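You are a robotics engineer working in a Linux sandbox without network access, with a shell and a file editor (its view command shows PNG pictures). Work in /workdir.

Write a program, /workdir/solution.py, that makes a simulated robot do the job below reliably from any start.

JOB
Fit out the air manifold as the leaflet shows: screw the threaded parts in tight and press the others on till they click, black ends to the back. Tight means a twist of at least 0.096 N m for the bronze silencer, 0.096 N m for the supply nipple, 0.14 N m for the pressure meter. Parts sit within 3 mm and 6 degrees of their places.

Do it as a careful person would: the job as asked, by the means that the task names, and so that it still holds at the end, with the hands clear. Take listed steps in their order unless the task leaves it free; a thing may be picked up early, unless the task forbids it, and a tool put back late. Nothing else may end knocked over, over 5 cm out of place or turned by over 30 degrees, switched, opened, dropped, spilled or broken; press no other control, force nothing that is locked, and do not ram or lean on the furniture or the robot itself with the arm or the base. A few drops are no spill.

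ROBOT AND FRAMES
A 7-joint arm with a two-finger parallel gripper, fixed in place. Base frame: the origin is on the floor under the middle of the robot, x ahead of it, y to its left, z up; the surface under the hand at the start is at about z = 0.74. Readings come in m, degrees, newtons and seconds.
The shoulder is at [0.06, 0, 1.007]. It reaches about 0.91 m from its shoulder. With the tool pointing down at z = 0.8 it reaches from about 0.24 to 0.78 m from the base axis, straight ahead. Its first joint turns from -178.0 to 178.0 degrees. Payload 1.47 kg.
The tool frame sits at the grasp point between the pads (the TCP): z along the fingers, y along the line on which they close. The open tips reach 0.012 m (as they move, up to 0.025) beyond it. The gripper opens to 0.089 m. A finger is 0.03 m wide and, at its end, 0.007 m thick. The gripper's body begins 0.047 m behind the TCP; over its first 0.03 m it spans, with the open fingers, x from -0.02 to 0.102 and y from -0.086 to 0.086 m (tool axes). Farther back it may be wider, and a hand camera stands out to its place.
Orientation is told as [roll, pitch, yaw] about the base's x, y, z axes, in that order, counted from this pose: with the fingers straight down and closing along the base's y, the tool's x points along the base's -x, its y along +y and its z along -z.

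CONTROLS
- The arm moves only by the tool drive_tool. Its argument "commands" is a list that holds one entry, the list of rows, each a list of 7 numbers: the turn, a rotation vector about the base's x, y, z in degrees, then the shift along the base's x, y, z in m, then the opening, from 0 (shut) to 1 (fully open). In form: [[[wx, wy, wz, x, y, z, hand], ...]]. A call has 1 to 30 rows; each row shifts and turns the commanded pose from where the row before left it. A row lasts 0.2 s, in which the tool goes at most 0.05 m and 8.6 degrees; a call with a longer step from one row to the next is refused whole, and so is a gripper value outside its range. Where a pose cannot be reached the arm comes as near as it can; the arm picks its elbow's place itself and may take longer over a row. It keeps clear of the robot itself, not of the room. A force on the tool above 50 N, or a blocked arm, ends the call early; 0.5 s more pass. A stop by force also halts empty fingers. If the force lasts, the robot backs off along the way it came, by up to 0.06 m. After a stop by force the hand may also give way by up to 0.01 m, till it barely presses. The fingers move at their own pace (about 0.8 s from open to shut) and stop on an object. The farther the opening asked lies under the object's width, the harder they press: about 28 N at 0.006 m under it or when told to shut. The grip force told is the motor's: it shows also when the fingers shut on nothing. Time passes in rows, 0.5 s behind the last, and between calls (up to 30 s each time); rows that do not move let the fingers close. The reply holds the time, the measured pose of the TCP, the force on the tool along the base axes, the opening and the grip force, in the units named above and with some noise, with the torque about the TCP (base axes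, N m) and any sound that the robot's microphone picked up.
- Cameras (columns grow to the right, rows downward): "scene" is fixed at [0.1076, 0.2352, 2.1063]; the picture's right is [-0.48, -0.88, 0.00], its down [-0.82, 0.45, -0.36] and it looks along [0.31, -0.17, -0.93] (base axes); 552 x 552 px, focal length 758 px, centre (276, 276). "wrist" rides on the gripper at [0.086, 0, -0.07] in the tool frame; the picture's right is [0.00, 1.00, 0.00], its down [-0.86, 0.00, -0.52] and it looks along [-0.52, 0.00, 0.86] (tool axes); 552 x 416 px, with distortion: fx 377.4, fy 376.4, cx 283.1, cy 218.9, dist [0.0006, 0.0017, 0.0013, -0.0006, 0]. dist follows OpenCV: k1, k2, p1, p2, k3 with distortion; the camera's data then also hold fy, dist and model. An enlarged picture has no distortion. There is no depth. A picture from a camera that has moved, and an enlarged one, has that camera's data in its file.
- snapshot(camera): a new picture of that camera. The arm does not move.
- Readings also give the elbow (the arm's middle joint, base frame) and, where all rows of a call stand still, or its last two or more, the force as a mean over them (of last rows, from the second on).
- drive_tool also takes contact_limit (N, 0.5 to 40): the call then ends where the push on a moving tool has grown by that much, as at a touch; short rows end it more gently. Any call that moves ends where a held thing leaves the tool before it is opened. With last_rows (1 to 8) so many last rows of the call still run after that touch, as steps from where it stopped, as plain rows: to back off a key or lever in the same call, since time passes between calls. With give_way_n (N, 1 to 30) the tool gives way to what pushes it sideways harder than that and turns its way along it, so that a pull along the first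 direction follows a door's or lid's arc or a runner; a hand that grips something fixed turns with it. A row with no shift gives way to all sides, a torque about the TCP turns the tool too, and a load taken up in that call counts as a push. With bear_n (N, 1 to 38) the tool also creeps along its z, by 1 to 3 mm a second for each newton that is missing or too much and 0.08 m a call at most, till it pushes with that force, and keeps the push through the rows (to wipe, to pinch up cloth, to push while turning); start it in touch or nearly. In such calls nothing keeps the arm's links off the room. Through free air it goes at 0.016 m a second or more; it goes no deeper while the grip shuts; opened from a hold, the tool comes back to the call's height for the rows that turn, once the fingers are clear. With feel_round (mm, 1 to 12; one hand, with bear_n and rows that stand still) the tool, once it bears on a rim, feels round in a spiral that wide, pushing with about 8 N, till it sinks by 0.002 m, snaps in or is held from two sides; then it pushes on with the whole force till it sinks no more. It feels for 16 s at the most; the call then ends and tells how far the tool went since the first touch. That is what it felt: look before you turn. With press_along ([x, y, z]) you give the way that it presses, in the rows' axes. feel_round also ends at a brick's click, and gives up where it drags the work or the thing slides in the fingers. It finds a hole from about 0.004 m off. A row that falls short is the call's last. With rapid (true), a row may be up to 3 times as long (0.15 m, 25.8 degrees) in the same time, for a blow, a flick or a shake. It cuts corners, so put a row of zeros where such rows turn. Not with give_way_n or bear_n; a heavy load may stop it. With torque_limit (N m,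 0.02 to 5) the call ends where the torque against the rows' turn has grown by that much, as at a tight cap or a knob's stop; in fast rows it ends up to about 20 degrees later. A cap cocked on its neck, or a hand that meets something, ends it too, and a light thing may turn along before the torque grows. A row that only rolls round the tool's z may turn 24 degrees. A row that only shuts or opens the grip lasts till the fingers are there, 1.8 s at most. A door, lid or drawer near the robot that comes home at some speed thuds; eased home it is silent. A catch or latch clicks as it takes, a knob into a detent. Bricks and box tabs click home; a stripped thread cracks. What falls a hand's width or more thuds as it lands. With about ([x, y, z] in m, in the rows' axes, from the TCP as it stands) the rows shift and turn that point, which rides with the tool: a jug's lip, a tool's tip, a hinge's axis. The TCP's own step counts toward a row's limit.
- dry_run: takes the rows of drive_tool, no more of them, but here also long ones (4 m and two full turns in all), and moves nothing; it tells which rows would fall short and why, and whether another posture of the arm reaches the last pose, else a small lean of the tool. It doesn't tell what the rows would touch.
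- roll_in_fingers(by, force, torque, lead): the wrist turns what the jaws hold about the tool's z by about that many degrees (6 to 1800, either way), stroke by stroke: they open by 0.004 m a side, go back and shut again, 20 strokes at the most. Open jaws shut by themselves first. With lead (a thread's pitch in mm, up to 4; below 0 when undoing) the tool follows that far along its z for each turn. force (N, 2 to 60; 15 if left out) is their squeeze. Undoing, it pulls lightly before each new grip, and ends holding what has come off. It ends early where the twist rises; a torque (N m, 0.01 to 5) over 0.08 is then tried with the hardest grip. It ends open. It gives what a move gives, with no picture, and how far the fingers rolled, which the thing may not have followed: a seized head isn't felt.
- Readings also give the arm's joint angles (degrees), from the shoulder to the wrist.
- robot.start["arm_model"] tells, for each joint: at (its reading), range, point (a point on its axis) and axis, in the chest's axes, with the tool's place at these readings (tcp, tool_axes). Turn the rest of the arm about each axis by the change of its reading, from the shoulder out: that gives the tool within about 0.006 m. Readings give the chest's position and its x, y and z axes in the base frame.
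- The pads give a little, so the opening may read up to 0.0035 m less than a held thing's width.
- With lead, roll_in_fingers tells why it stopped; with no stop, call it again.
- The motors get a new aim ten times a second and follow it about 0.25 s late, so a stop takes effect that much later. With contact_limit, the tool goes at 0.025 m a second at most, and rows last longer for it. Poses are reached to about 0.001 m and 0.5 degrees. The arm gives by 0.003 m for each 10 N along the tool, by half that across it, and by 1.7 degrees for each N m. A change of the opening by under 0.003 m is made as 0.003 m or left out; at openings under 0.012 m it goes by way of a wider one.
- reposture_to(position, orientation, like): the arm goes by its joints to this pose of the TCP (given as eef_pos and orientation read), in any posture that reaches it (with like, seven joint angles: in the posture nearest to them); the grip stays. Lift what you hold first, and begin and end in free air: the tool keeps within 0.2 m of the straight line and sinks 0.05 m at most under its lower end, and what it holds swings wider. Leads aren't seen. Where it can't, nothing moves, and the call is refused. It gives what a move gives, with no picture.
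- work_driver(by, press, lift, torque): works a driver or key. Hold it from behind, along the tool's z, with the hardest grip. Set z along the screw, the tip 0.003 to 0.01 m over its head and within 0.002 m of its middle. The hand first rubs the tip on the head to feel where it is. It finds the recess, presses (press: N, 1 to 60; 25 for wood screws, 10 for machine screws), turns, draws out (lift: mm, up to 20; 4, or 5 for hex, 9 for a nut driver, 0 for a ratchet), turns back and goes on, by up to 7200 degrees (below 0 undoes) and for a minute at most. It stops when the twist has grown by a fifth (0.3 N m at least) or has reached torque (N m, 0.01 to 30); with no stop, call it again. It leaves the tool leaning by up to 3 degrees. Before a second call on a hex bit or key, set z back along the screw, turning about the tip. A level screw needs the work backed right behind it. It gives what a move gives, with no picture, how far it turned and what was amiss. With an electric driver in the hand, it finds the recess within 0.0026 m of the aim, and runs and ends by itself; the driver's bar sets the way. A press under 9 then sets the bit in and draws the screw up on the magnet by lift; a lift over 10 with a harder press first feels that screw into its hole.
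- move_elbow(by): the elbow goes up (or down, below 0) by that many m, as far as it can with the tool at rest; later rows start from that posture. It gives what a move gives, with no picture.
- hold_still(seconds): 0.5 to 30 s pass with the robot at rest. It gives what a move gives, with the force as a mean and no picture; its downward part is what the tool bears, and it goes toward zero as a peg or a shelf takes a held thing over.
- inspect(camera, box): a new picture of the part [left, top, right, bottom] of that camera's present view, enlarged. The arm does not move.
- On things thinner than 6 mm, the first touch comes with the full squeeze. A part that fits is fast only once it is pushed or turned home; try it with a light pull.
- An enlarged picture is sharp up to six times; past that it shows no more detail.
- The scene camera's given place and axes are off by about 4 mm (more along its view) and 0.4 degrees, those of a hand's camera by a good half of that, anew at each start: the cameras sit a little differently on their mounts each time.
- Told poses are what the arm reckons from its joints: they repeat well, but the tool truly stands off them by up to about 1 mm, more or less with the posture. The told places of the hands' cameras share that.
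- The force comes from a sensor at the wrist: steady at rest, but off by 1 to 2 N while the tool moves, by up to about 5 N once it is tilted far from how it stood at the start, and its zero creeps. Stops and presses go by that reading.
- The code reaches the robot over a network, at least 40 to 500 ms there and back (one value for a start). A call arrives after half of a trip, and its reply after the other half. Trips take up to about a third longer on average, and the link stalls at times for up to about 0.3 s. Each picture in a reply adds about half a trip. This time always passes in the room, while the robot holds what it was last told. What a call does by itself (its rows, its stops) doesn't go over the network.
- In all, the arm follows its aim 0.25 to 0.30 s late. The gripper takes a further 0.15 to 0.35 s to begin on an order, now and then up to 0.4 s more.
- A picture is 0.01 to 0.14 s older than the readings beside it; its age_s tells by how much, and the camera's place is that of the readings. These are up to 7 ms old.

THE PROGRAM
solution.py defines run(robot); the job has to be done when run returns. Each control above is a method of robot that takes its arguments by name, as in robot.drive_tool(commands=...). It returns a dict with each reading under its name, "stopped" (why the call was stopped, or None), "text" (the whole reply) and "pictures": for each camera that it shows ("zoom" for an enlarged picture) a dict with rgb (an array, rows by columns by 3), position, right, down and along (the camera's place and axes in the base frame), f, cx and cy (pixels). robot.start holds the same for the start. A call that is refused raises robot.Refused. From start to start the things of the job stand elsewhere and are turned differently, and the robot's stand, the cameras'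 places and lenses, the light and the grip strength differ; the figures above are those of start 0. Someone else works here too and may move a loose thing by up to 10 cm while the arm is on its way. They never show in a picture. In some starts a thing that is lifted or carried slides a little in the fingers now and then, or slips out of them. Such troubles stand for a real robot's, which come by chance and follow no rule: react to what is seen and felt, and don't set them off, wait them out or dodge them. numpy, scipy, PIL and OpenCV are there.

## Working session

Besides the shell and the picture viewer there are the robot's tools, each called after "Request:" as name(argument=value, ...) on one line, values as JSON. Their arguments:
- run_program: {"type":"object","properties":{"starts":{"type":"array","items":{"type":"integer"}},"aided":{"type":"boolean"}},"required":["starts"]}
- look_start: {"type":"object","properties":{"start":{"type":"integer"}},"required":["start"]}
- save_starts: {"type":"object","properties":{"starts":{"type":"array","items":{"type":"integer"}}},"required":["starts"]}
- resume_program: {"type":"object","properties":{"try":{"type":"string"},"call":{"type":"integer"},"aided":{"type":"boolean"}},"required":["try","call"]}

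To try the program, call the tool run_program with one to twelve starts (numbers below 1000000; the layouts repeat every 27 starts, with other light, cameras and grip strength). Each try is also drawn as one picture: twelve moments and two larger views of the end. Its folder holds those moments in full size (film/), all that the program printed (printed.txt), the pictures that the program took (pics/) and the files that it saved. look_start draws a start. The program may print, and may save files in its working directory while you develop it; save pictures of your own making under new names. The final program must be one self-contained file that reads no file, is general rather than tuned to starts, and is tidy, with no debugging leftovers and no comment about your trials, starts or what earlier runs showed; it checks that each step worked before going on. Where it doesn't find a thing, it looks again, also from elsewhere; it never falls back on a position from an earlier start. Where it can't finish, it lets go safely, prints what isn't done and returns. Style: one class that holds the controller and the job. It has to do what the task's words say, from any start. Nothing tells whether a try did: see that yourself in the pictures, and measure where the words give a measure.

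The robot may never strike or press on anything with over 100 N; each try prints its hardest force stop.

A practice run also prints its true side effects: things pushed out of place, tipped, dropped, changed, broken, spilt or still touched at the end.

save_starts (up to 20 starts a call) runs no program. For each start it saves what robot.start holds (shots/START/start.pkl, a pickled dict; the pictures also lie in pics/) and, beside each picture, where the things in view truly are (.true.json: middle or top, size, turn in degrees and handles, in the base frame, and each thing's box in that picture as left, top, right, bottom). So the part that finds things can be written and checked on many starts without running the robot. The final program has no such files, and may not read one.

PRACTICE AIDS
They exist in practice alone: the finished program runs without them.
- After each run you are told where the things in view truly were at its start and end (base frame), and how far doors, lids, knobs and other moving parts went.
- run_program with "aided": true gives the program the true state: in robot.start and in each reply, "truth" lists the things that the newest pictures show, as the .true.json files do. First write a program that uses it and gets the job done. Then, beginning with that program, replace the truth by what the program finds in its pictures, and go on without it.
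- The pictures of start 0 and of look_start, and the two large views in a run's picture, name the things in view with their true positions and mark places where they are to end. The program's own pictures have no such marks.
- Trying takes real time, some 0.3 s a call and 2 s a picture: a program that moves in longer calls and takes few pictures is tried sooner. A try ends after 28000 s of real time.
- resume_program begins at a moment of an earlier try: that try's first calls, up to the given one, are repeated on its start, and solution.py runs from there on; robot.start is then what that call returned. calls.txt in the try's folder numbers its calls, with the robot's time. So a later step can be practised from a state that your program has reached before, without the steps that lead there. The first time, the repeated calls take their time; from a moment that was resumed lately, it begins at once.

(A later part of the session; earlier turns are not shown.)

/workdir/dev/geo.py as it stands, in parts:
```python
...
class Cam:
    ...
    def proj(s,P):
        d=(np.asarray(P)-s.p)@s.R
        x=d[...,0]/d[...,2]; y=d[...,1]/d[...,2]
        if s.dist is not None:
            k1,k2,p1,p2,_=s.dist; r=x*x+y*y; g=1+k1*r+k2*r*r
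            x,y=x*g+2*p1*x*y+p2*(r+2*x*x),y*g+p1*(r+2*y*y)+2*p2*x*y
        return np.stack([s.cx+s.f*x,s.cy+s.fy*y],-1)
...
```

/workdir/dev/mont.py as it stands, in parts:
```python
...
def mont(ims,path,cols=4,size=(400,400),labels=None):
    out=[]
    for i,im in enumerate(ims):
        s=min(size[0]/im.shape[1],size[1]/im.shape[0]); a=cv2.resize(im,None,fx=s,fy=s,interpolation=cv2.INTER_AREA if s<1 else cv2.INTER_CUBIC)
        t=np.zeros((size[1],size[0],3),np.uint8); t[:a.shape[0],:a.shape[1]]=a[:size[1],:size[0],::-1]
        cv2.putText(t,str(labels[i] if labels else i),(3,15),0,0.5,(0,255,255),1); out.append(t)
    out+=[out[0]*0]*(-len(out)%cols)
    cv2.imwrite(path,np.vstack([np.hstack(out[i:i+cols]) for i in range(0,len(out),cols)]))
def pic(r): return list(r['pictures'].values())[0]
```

```bash
cd /workdir; cat dev/collect.py; cat dev/base.py dev/geo.py dev/mont.py dev/showlog.py
```

```text
import sys; sys.path.insert(0,'/workdir/dev/src')
from a_geom import *
import pickle
def run(robot):
    sys.stdout=open('out.txt','w',buffering=1)
    arm=arm_from(robot.start); S=Record(q=np.radians(robot.start['joint angles']),last=robot.start); log=[]
    truth={(t['name'],tuple(t['centre'])):t for t in robot.start['truth']}
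    things=[t for t in truth.values() if 'leaf' not in t['name']]
    obst=joined([box(0,1500,-1000,1000,0,790),box(720,1000,-330,330,740,850),box(770,1000,-330,330,740,930),box(810,1000,-330,330,740,1020)])
    def clear(q):
        T=forward(arm,q)[0]
        return np.minimum(clearance(placed(T,joined([PALM,finger_solids(0.089)])),obst),clearance(link_solids(arm,q),obst))
    def go(q):
        for lift in (0,0.05,0.1,0.2,0.3):
            e=np.array([S.q,q]); T=forward(arm,e)[0]; T[:,2,3]+=lift; T[:,:2,3]*=1-lift*.7
            v=follow(arm,T,e)[0] if lift else e
            way=[S.q,v[0],v[1],q]
            if all(clear(np.linspace(a,b,20)).min()>0.005 for a,b in zip(way,way[1:])): break
        else: print('no way'); return False
        for a,b in zip(way,way[1:]):
            if np.abs(a-b).max()<1e-3: continue
            n=int(np.ceil(np.abs(a-b)[:6].max()/1.2))
            for w in np.linspace(a,b,n+1)[1:]:
                T=forward(arm,w[None])[0][0]
                try: S.last=robot.reposture_to(position=T[:3,3].tolist(),orientation=Rotation.from_matrix(T[:3,:3]@FINGERS_DOWN).as_euler('xyz',degrees=True).tolist(),like=np.degrees(w).tolist())
                except robot.Refused as e: print('refused',e,np.degrees(w).round()); return False
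                S.q=np.radians(S.last['joint angles']); print(S.last['t'],np.degrees(w).round(),np.degrees(S.q-w).round(),S.last['stopped'])
        S.last=robot.hold_still(seconds=0.5)
        return True
    def view(target,dist,tilts,away=None):
        g=np.array(np.meshgrid(tilts,np.arange(0,360,45),np.arange(0,360,45))).reshape(3,-1)
        cam=pose(target)@turn(Z,g[1])@turn(Y,g[0])@turn(Z,g[2])@pose([0,0,dist],FINGERS_DOWN)
        G=cam@inverse(pose(CAMERA_PLACE,CAMERA_AXES)); k=3
        i=arm.tree.query(pose_key(G),k)[1]; G=np.repeat(G,k,0); cam=np.repeat(cam,k,0)
        q,ok=follow(arm,G,arm.postures[i.ravel()],14,8)
        c=strain(arm,q)+0.3*np.abs(q-S.q).sum(1)+0.01*np.repeat(g[0],k)+np.where(ok&(clear(q)>0.015),0,np.inf)
        if away is not None: c+=0.1*(40-angle(cam[:,:3,2],away)).clip(0)
        j=c.argmin()
        if np.isfinite(c[j]) and go(q[j]): return cam[j,:3,2]
        print('no view',target)
    def snap(tag):
        r=robot.snapshot(camera='wrist'); log.append((tag,r,S.last)); return r['pictures']['wrist']
    def zoom(tag,P,rad):
        T=pose(S.last['eef_pos'],Rotation.from_euler('xyz',S.last['orientation'],degrees=True).as_matrix()@FINGERS_DOWN)@pose(CAMERA_PLACE,CAMERA_AXES)
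        d=carry(inverse(T),P); u=377*d[:2]/d[2]+[283,219]; h=max(377*rad/d[2],35)
        if not(30<u[0]<522 and 30<u[1]<290): return False
        r=robot.inspect(camera='wrist',box=[int(max(0,u[0]-h)),int(max(0,u[1]-h)),int(min(552,u[0]+h)),int(min(416,u[1]+h))]); log.append((tag,r,S.last)); return True
    log.append(('start',robot.start,robot.start))
    T=forward(arm,S.q[None])[0]; T[0,2,3]=1.12; T[0,:2,3]*=0.95
    seen=set()
    for x,y in ((0.45,-0.36),(0.7,-0.36),(0.68,0),(0.45,0),(0.45,0.36),(0.7,0.36)):
        if view([x,y,0.74],0.42,[0,15,30]) is None: continue
        snap('survey')
        for i,t in enumerate(things):
            if i not in seen and zoom(('far',i),np.array(t['centre']),0.055): seen.add(i)
    for P in ([0.59,0.04,0.776],[0.57,-0.29,0.758]):
        a=None
        for k in range(2):
            a=view(P,0.27,[15,30],a); snap('fixture')
    for i in sorted(range(len(things)),key=lambda i:things[i]['centre'][1]):
        a=None;P=np.array(things[i]['centre'])
        for k in range(2):
            a=view(P,0.21,[15,30,45],a)
            if a is not None: zoom(('near',i),P,0.055 if 'valve' in things[i]['name'] or 'blank' in things[i]['name'] else 0.04)
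    pickle.dump((things,log),open('log.pkl','wb'))
import numpy as np, pickle, os, sys, time
from kin import *
def rot(r): return E(*r['orientation'])
def proj(c,P):
    d=np.array(P)-c['position']; z=d@c['along']
    return np.stack([c['cx']+c['f']*(d@c['right'])/z, c['cy']+c.get('fy',c['f'])*(d@c['down'])/z],-1)
CAM=np.array([0.086,0,-0.07]); LOOK=np.array([-0.5189,0,0.8548])
class C:
    def __init__(s,robot):
        s.r=robot; s.last=robot.start; s.log=[]; s.g=1.0
        st=robot.start if 'arm_model' in robot.start else pickle.load(open('/workdir/shots/0/start.pkl','rb'))
        s.arm=Arm(st)
    def show(s,tag='',full=False):
        l=s.last
        print(tag,l['t'],l['eef_pos'],l['orientation'],'F',l['contact_force'],'T',l['ft_torque'],'w',l['grip_width'],l['gripper_force'],l['stopped'],l.get('joint angles'))
        known=('t:','eef_pos','orientation','contact_force','ft_torque','grip_width','gripper_force','joint angles','elbow','chest','joints allow')
        for x in l['text'].split('\n'):
            if not x.startswith(known): print('     >>',x)
    def p(s): return np.array(s.last['eef_pos'])
    def R(s): return rot(s.last)
    def rows(s,rows,tag='rows',**k):
        s.last=s.r.drive_tool(commands=[[list(map(float,r)) for r in rows]],**k); s.show(tag)
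    def go(s,p,R=None,g=None,step=0.04,still=2,**k):
        if g is not None: s.g=g
        p0=s.p();R1=s.R()
        if R is None: R=R1
        w=Rot.from_matrix(R@R1.T).as_rotvec(degrees=True);d=np.array(p)-p0
        n=int(min(30-still,max(1,np.ceil(np.linalg.norm(w)/8),np.ceil(np.linalg.norm(d)/step))))
        s.rows([[*(w/n),*(d/n),s.g]]*n+[[0,0,0,0,0,0,s.g]]*still,'go',**k)
    def grip(s,w):
        s.g=float(np.clip(w/0.0889,0,1)); s.rows([[0,0,0,0,0,0,s.g]],'grip')
    def jump(s,p,R):
        q,e=s.arm.solve(p,R)
        s.last=s.r.reposture_to(position=list(map(float,p)),orientation=list(map(float,rpy(R))),like=list(map(float,np.degrees(q))))
        s.show('jump %s %.4f'%(np.degrees(q).round(0),e))
    def hold(s,t=0.5):
        s.last=s.r.hold_still(seconds=t); s.show('hold')
    def snap(s,tag,cam='wrist'):
        r=s.r.snapshot(camera=cam); s.log.append((tag,r,s.last)); return r['pictures'][cam]
    def zoom(s,tag,box,cam='wrist'):
        r=s.r.inspect(camera=cam,box=[int(b) for b in box]); s.log.append((tag,r,s.last)); return r['pictures']['zoom']
    def cam(s):
        R=s.R(); return dict(position=s.p()+R@CAM,right=R[:,1],down=R@[-0.8548,0,-0.5189],along=R@LOOK,f=377.4,cx=283.1,cy=218.9)
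    def zoomat(s,tag,P,r,cam='wrist'):
        k=s.cam() if cam=='wrist' else s.scene
        u=proj(k,P); h=k['f']*r/np.linalg.norm(P-k['position']); H=416 if cam=='wrist' else 552
        return s.zoom(tag,[max(0,u[0]-h),max(0,u[1]-h),min(552,u[0]+h),min(H,u[1]+h)],cam)
    def save(s): pickle.dump(s.log,open('log.pkl','wb'))
    def fine(s,p,R,n=2):
        for i in range(n): s.go(p,R,still=2)
def quiet():
    sys.stdout=open('out.txt','w',buffering=1)
O=np.array([0.5664,0.0016,0.776])
import numpy as np,cv2,pickle
from scipy.spatial.transform import Rotation as Rot
from scipy.optimize import least_squares
from mont import *
class Cam:
    def __init__(s,k,cal=None):
        s.rgb=k['rgb']; s.dist=k.get('dist'); s.f=k['f']; s.fy=k.get('fy',k['f']); s.cx=k['cx']-.5; s.cy=k['cy']-.5
        s.Rn=Rot.from_matrix(np.array([k['right'],k['down'],k['along']]).T).as_matrix(); s.pn=np.array(k['position']); s.set(cal)
    def set(s,cal):
        if cal is None: s.R=s.Rn; s.p=s.pn
        else: s.R=s.Rn@Rot.from_rotvec(cal[3:6]).as_matrix(); s.p=s.pn+s.Rn@cal[:3]
        return s
    def proj(s,P):
        d=(np.asarray(P)-s.p)@s.R
        x=d[...,0]/d[...,2]; y=d[...,1]/d[...,2]
        if s.dist is not None:
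            k1,k2,p1,p2,_=s.dist; r=x*x+y*y; g=1+k1*r+k2*r*r
            x,y=x*g+2*p1*x*y+p2*(r+2*x*x),y*g+p1*(r+2*y*y)+2*p2*x*y
        return np.stack([s.cx+s.f*x,s.cy+s.fy*y],-1)
    def ray(s,u):
        u=np.asarray(u,float); return np.stack([(u[...,0]-s.cx)/s.f,(u[...,1]-s.cy)/s.fy,np.ones(u.shape[:-1])],-1)@s.R.T
    def onz(s,u,z):
        r=s.ray(u); return s.p+r*((z-s.p[2])/r[...,2])[...,None]
    def rect(s,o,ex,ey,nx,ny,res):
        X,Y=np.meshgrid(np.arange(-nx,nx+1)*res,np.arange(-ny,ny+1)*res)
        P=np.array(o)+X[...,None]*np.array(ex)+Y[...,None]*np.array(ey)
        u=s.proj(P).astype(np.float32)
        return cv2.remap(s.rgb,u[...,0],u[...,1],cv2.INTER_CUBIC),P,u
import cv2,numpy as np
def mont(ims,path,cols=4,size=(400,400),labels=None):
    out=[]
    for i,im in enumerate(ims):
        s=min(size[0]/im.shape[1],size[1]/im.shape[0]); a=cv2.resize(im,None,fx=s,fy=s,interpolation=cv2.INTER_AREA if s<1 else cv2.INTER_CUBIC)
        t=np.zeros((size[1],size[0],3),np.uint8); t[:a.shape[0],:a.shape[1]]=a[:size[1],:size[0],::-1]
        cv2.putText(t,str(labels[i] if labels else i),(3,15),0,0.5,(0,255,255),1); out.append(t)
    out+=[out[0]*0]*(-len(out)%cols)
    cv2.imwrite(path,np.vstack([np.hstack(out[i:i+cols]) for i in range(0,len(out),cols)]))
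def pic(r): return list(r['pictures'].values())[0]
import sys,pickle
from mont import *
L=pickle.load(open(f'/workdir/runs/{sys.argv[1]}/log.pkl','rb'))
sel=eval(sys.argv[2]) if len(sys.argv)>2 else range(len(L))
mont([pic(L[i][1])['rgb'] for i in sel],'/workdir/tmp/a.png',int(sys.argv[3]) if len(sys.argv)>3 else 5,(320,300),[f'{i} {L[i][0]}' for i in sel])
```

View /workdir/start0/pics/000_scene.png

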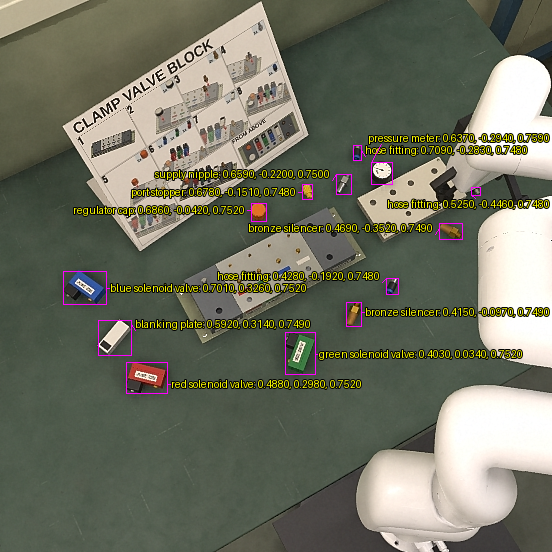

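```bash
cd /workdir/dev; cat > v1.py <<'E'
import pickle,sys
from mont import *
th,L=pickle.load(open('/workdir/runs/008_start5/log.pkl','rb'))
sel=[i for i,l in enumerate(L) if l[0][0]=='near']
mont([pic(L[i][1])['rgb'] for i in sel],'/workdir/tmp/a.png',7,(260,260),[f'{i}' for i in sel])
sel=[i for i,l in enumerate(L) if l[0] in('survey','fixture')]
mont([pic(L[i][1])['rgb'] for i in sel],'/workdir/tmp/b.png',4,(460,347),[f'{i}' for i in sel])
for t in th: print(t)
E
python v1.py | cut -c1-300 | head -4
```

```text
{'name': 'red solenoid valve', 'centre': [0.565, 0.311, 0.752], 'size': [0.024, 0.062, 0.05], 'yaw': -178.0, 'tilt': 90, 'foot_top_z': [0.74, 0.764]}
{'name': 'green solenoid valve', 'centre': [0.804, 0.398, 0.752], 'size': [0.024, 0.062, 0.05], 'yaw': 130.0, 'tilt': 90, 'foot_top_z': [0.74, 0.764]}
{'name': 'blue solenoid valve', 'centre': [0.337, 0.382, 0.752], 'size': [0.024, 0.062, 0.05], 'yaw': -135.0, 'tilt': 90, 'foot_top_z': [0.74, 0.764]}
{'name': 'blanking plate', 'centre': [0.648, 0.346, 0.749], 'size': [0.024, 0.062, 0.018], 'yaw': -179.0, 'tilt': 0, 'foot_top_z': [0.74, 0.758]}
```

View /workdir/tmp/a.png

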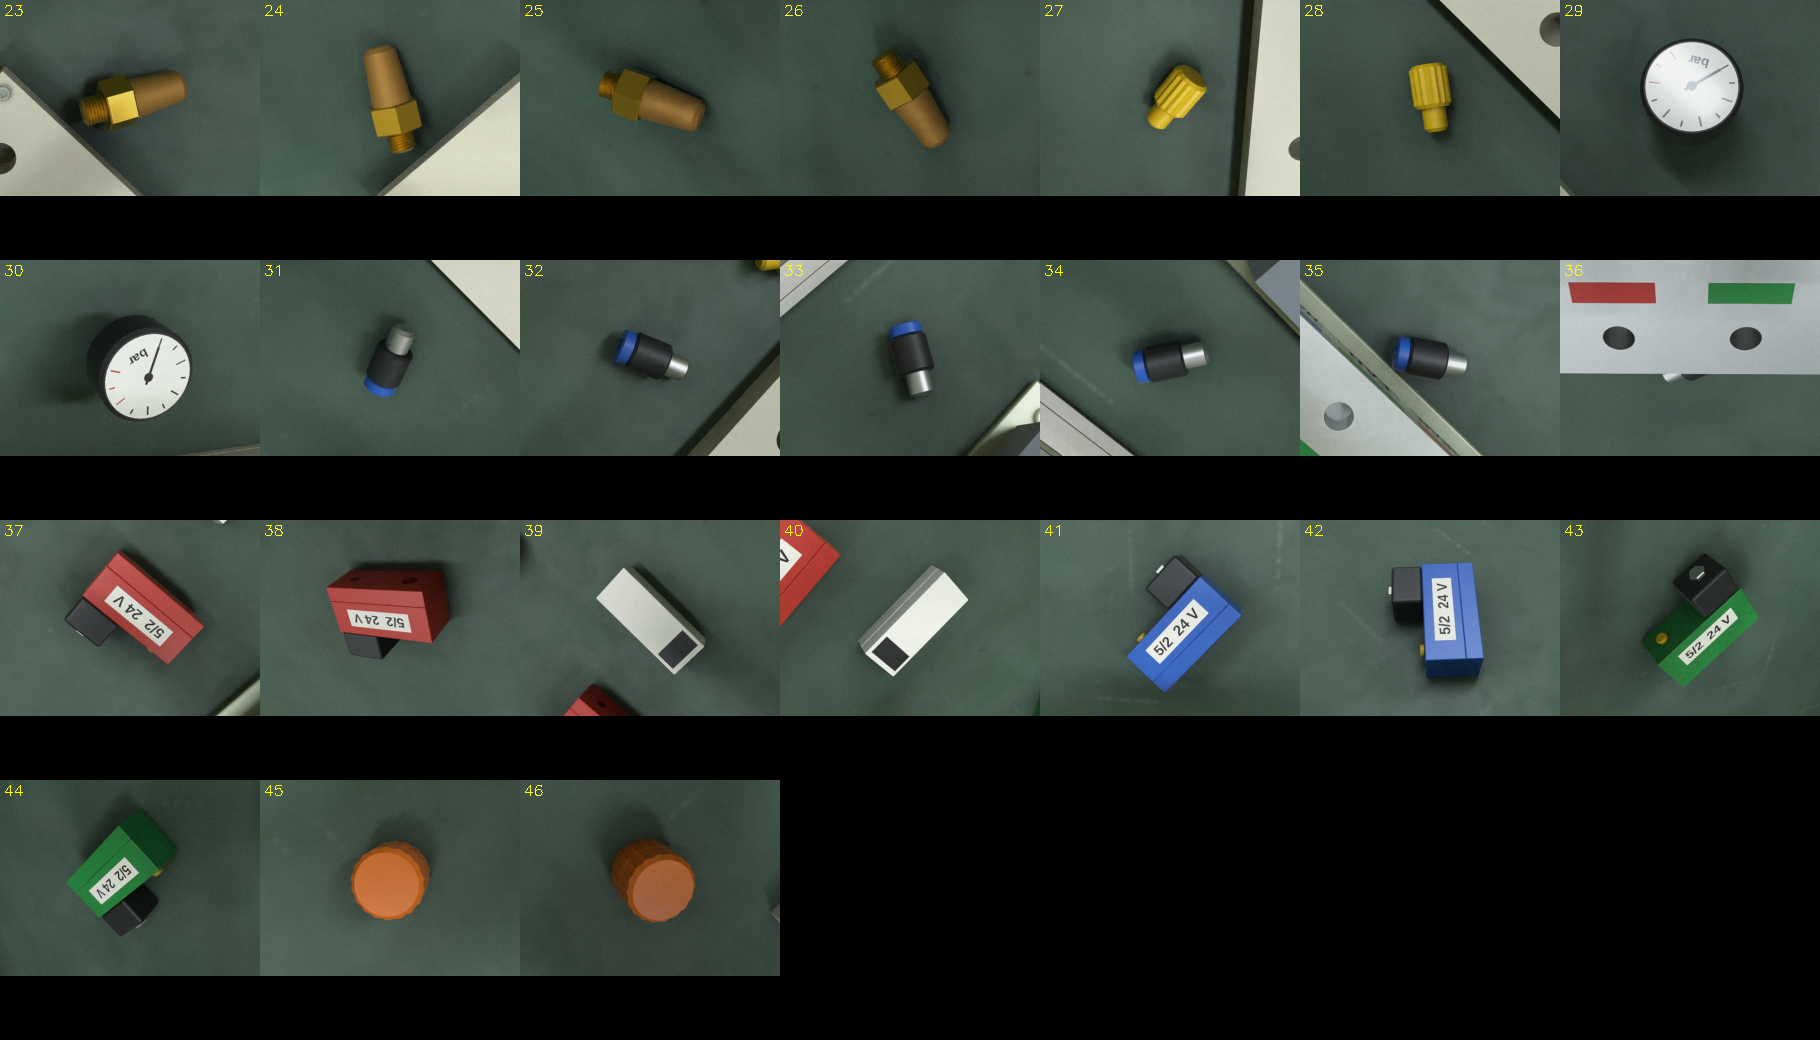

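View /workdir/tmp/b.png

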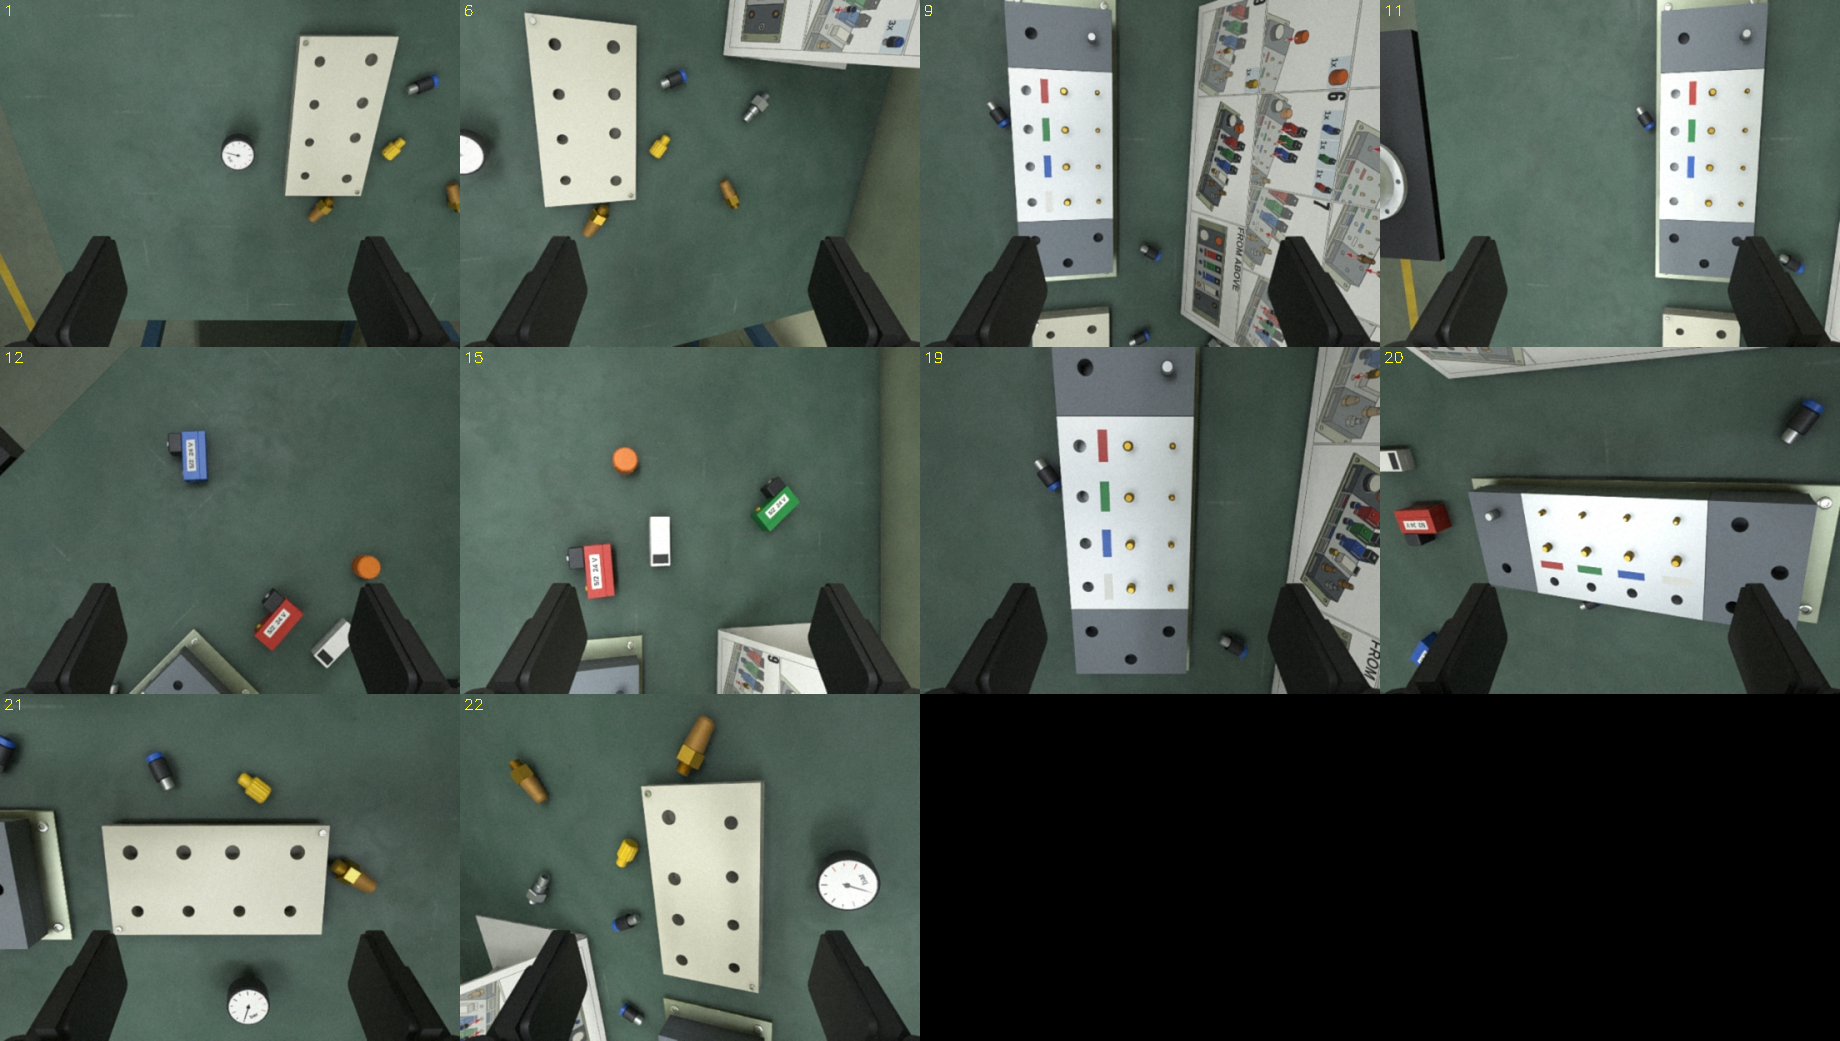

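```bash
cd /workdir/dev; cat > v2.py <<'E'
import pickle,sys
from mont import *
ims=[];lab=[]
for s in (1,3,5,8,9,10,11,14,17,23,24,26):
    th,L=pickle.load(open(f'/workdir/runs/008_start{s}/log.pkl','rb'))
    f=[l for l in L if l[0]=='fixture']
    ims+=[pic(f[0][1])['rgb'],pic(f[3][1])['rgb']];lab+=[s,s]
mont(ims,'/workdir/tmp/a.png',6,(320,241),lab)
E
python v2.py
```

```text
(no output)
```

View /workdir/tmp/a.png

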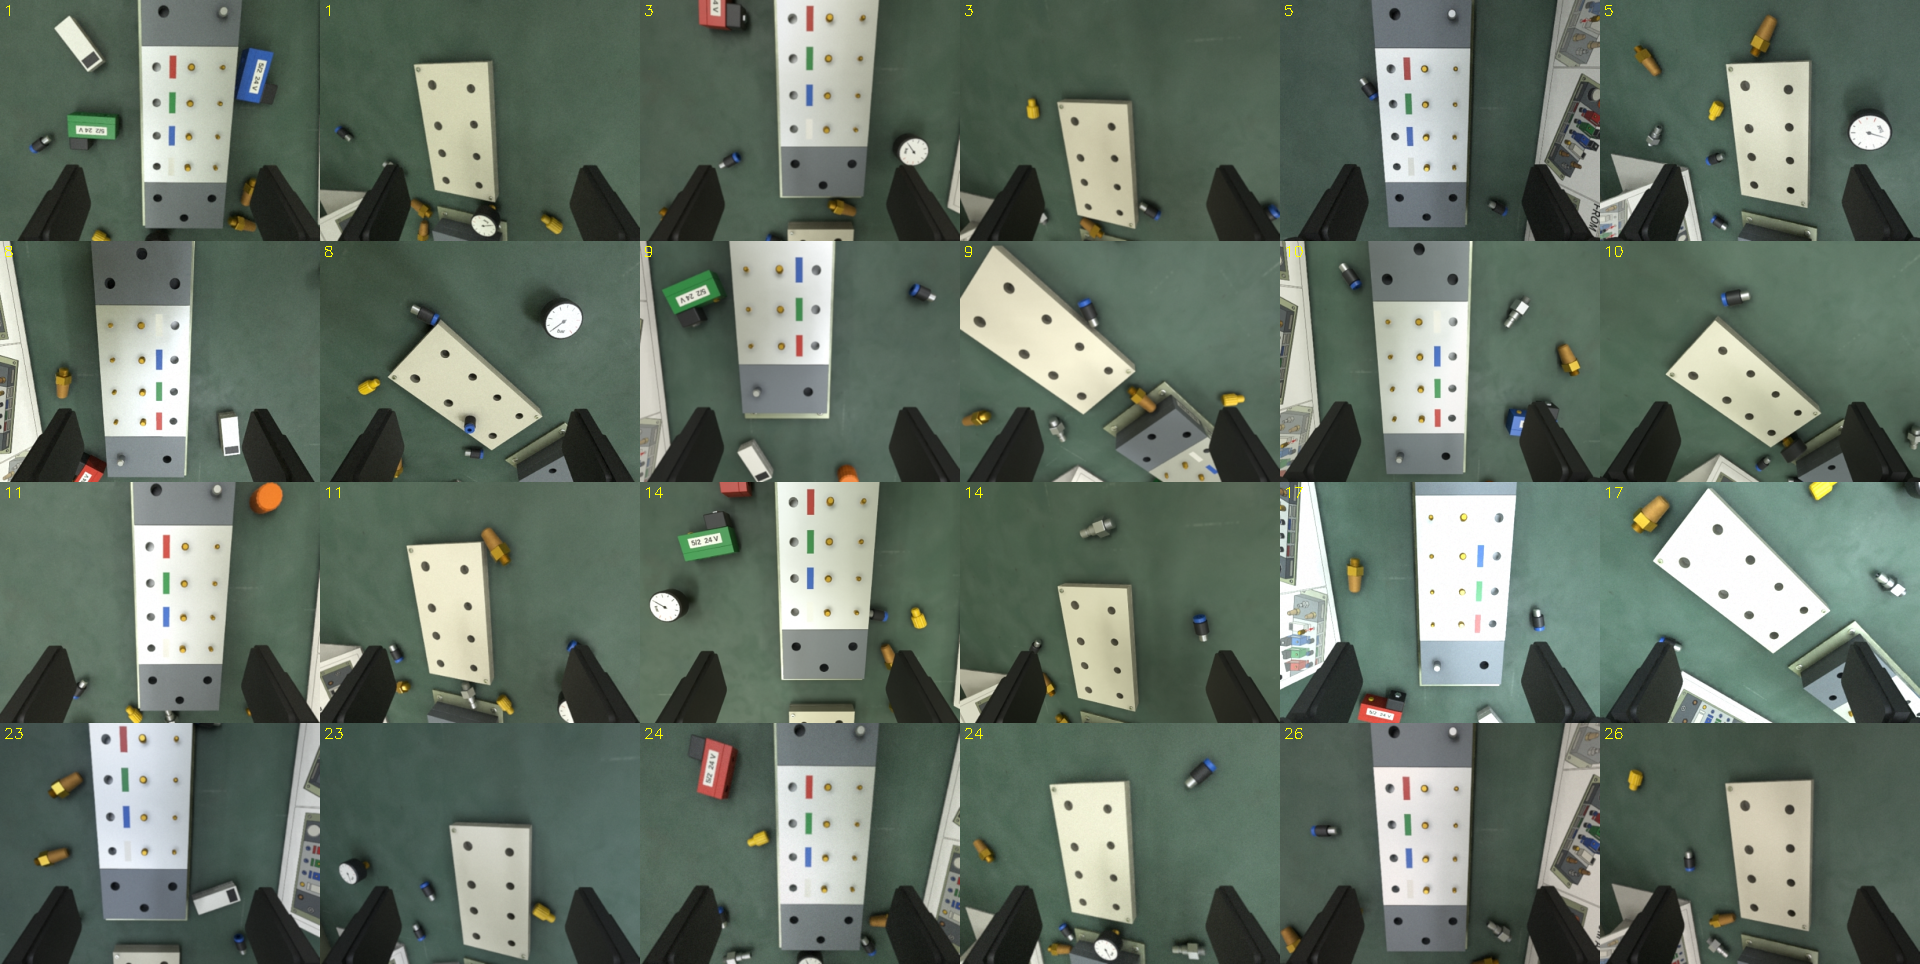

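```bash
cd /workdir/dev; cat > v3.py <<'E'
import pickle,sys
from geo import *
S=(1,3,5,8,9,10,11,14,17,23,24,26)
H={}
for s in S:
    th,L=pickle.load(open(f'/workdir/runs/008_start{s}/log.pkl','rb'))
    sv=np.concatenate([pic(l[1])['rgb'][::4,::4].reshape(-1,3) for l in L if l[0]=='survey']).astype(float)
    m=sv[(sv[:,1]>sv[:,0]*1.08)]
    mat=np.median(m,0)
    meds=[np.median(pic(l[1])['rgb'][...,1]) for l in L if l[0][0]=='near']
    fx=[pic(l[1])['rgb'] for l in L if l[0]=='fixture'][0].reshape(-1,3).astype(float)
    w=fx[fx.sum(1)>np.percentile(fx.sum(1),92)].mean(0)
    print(s,mat,(mat/mat[1]).round(2),np.percentile(meds,[0,10,50,90,100]),(w/mat*[64,84,72]).round(), 'fingers',np.median(fx.reshape(416,552,3)[370:400,70:110].reshape(-1,3),0))
    for l in L:
        if l[0][0]!='near': continue
        t=th[l[0][1]]; c=Cam(pic(l[1])); im=cv2.GaussianBlur(c.rgb.astype(np.float32),(0,0),1.2)/mat*[64,84,72]
        u=c.proj(t['centre']); r=c.f*max(t['size'])*.55/np.linalg.norm(c.p-t['centre'])
        yy,xx=np.mgrid[:im.shape[0],:im.shape[1]]; p=im[np.hypot(xx-u[0],yy-u[1])<r]
        V=p.max(1); a=(p[:,0]-p[:,1])/(V+15); b=(p[:,1]-p[:,2])/(V+15)
        h=np.histogram2d(-b,a,200,[[-1,1],[-1,1]])[0]; h2=np.histogram2d(300-V,a,200,[[0,300],[-1,1]])[0]
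        H[t['name']]=H.get(t['name'],0)+np.vstack([h,h2])
ims=[]
for k,h in H.items():
    im=cv2.applyColorMap((np.log1p(h)*26).clip(0,255).astype(np.uint8),cv2.COLORMAP_INFERNO)[...,::-1].copy()
    im=cv2.resize(im,None,fx=2,fy=2,interpolation=0)
    for i in range(0,400,40): im[:,i]=np.maximum(im[:,i],50+60*(i==200))
    for i in range(0,800,40): im[i]=np.maximum(im[i],50+60*(i in(200,400)))
    ims.append(im[:, :])
mont(ims,'/workdir/tmp/a.png',5,(380,760),list(H))
E
python v3.py
```

```text
1 [80. 99. 82.] [0.81 1.   0.83] [ 80.   82.3  93.5 109.  114. ] [182. 199. 195.] fingers [31. 32. 27.]
3 [78. 94. 79.] [0.83 1.   0.84] [65.  74.6 81.5 91.7 99. ] [181. 199. 196.] fingers [28. 29. 24.]
5 [77. 95. 84.] [0.81 1.   0.88] [ 68.   75.   86.   98.8 119. ] [184. 202. 197.] fingers [26. 27. 24.]
8 [71. 88. 75.] [0.81 1.   0.85] [ 69.   73.3  89.  106.4 202. ] [225. 241. 239.] fingers [34. 37. 31.]
9 [80. 98. 84.] [0.82 1.   0.86] [ 81.   86.3  92.5 104.7 107. ] [180. 195. 190.] fingers [29. 30. 27.]
10 [ 83. 103.  87.] [0.81 1.   0.84] [77. 81. 89. 96. 97.] [183. 196. 194.] fingers [27. 30. 26.]
11 [ 93. 112.  96.] [0.83 1.   0.86] [ 83.   88.6  96.  107.7 111. ] [172. 189. 186.] fingers [38. 38. 32.]
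14 [81. 99. 81.] [0.82 1.   0.82] [ 75.   84.   92.  102.5 114. ] [190. 208. 208.] fingers [36. 37. 30.]
17 [107. 137. 124.] [0.78 1.   0.91] [113.  117.  143.  152.1 157. ] [nan nan nan] fingers [37. 44. 40.]
23 [75. 94. 86.] [0.8  1.   0.91] [ 77.   81.   91.5 101.7 103. ] [190. 206. 200.] fingers [26. 28. 26.]
24 [ 81. 100.  87.] [0.81 1.   0.87] [68.  74.  82.5 93.7 97. ] [179. 193. 188.] fingers [29. 31. 26.]
26 [79. 94. 83.] [0.84 1.   0.88] [ 79.   80.5  94.5 103.  108. ] [191. 208. 200.] fingers [29. 29. 25.]/workdir/dev/v3.py:12: RuntimeWarning: Mean of empty slice.
  w=fx[fx.sum(1)>np.percentile(fx.sum(1),92)].mean(0)
numpy/_core/_methods.py:136: RuntimeWarning: invalid value encountered in divide
  ret = um.true_divide(
```

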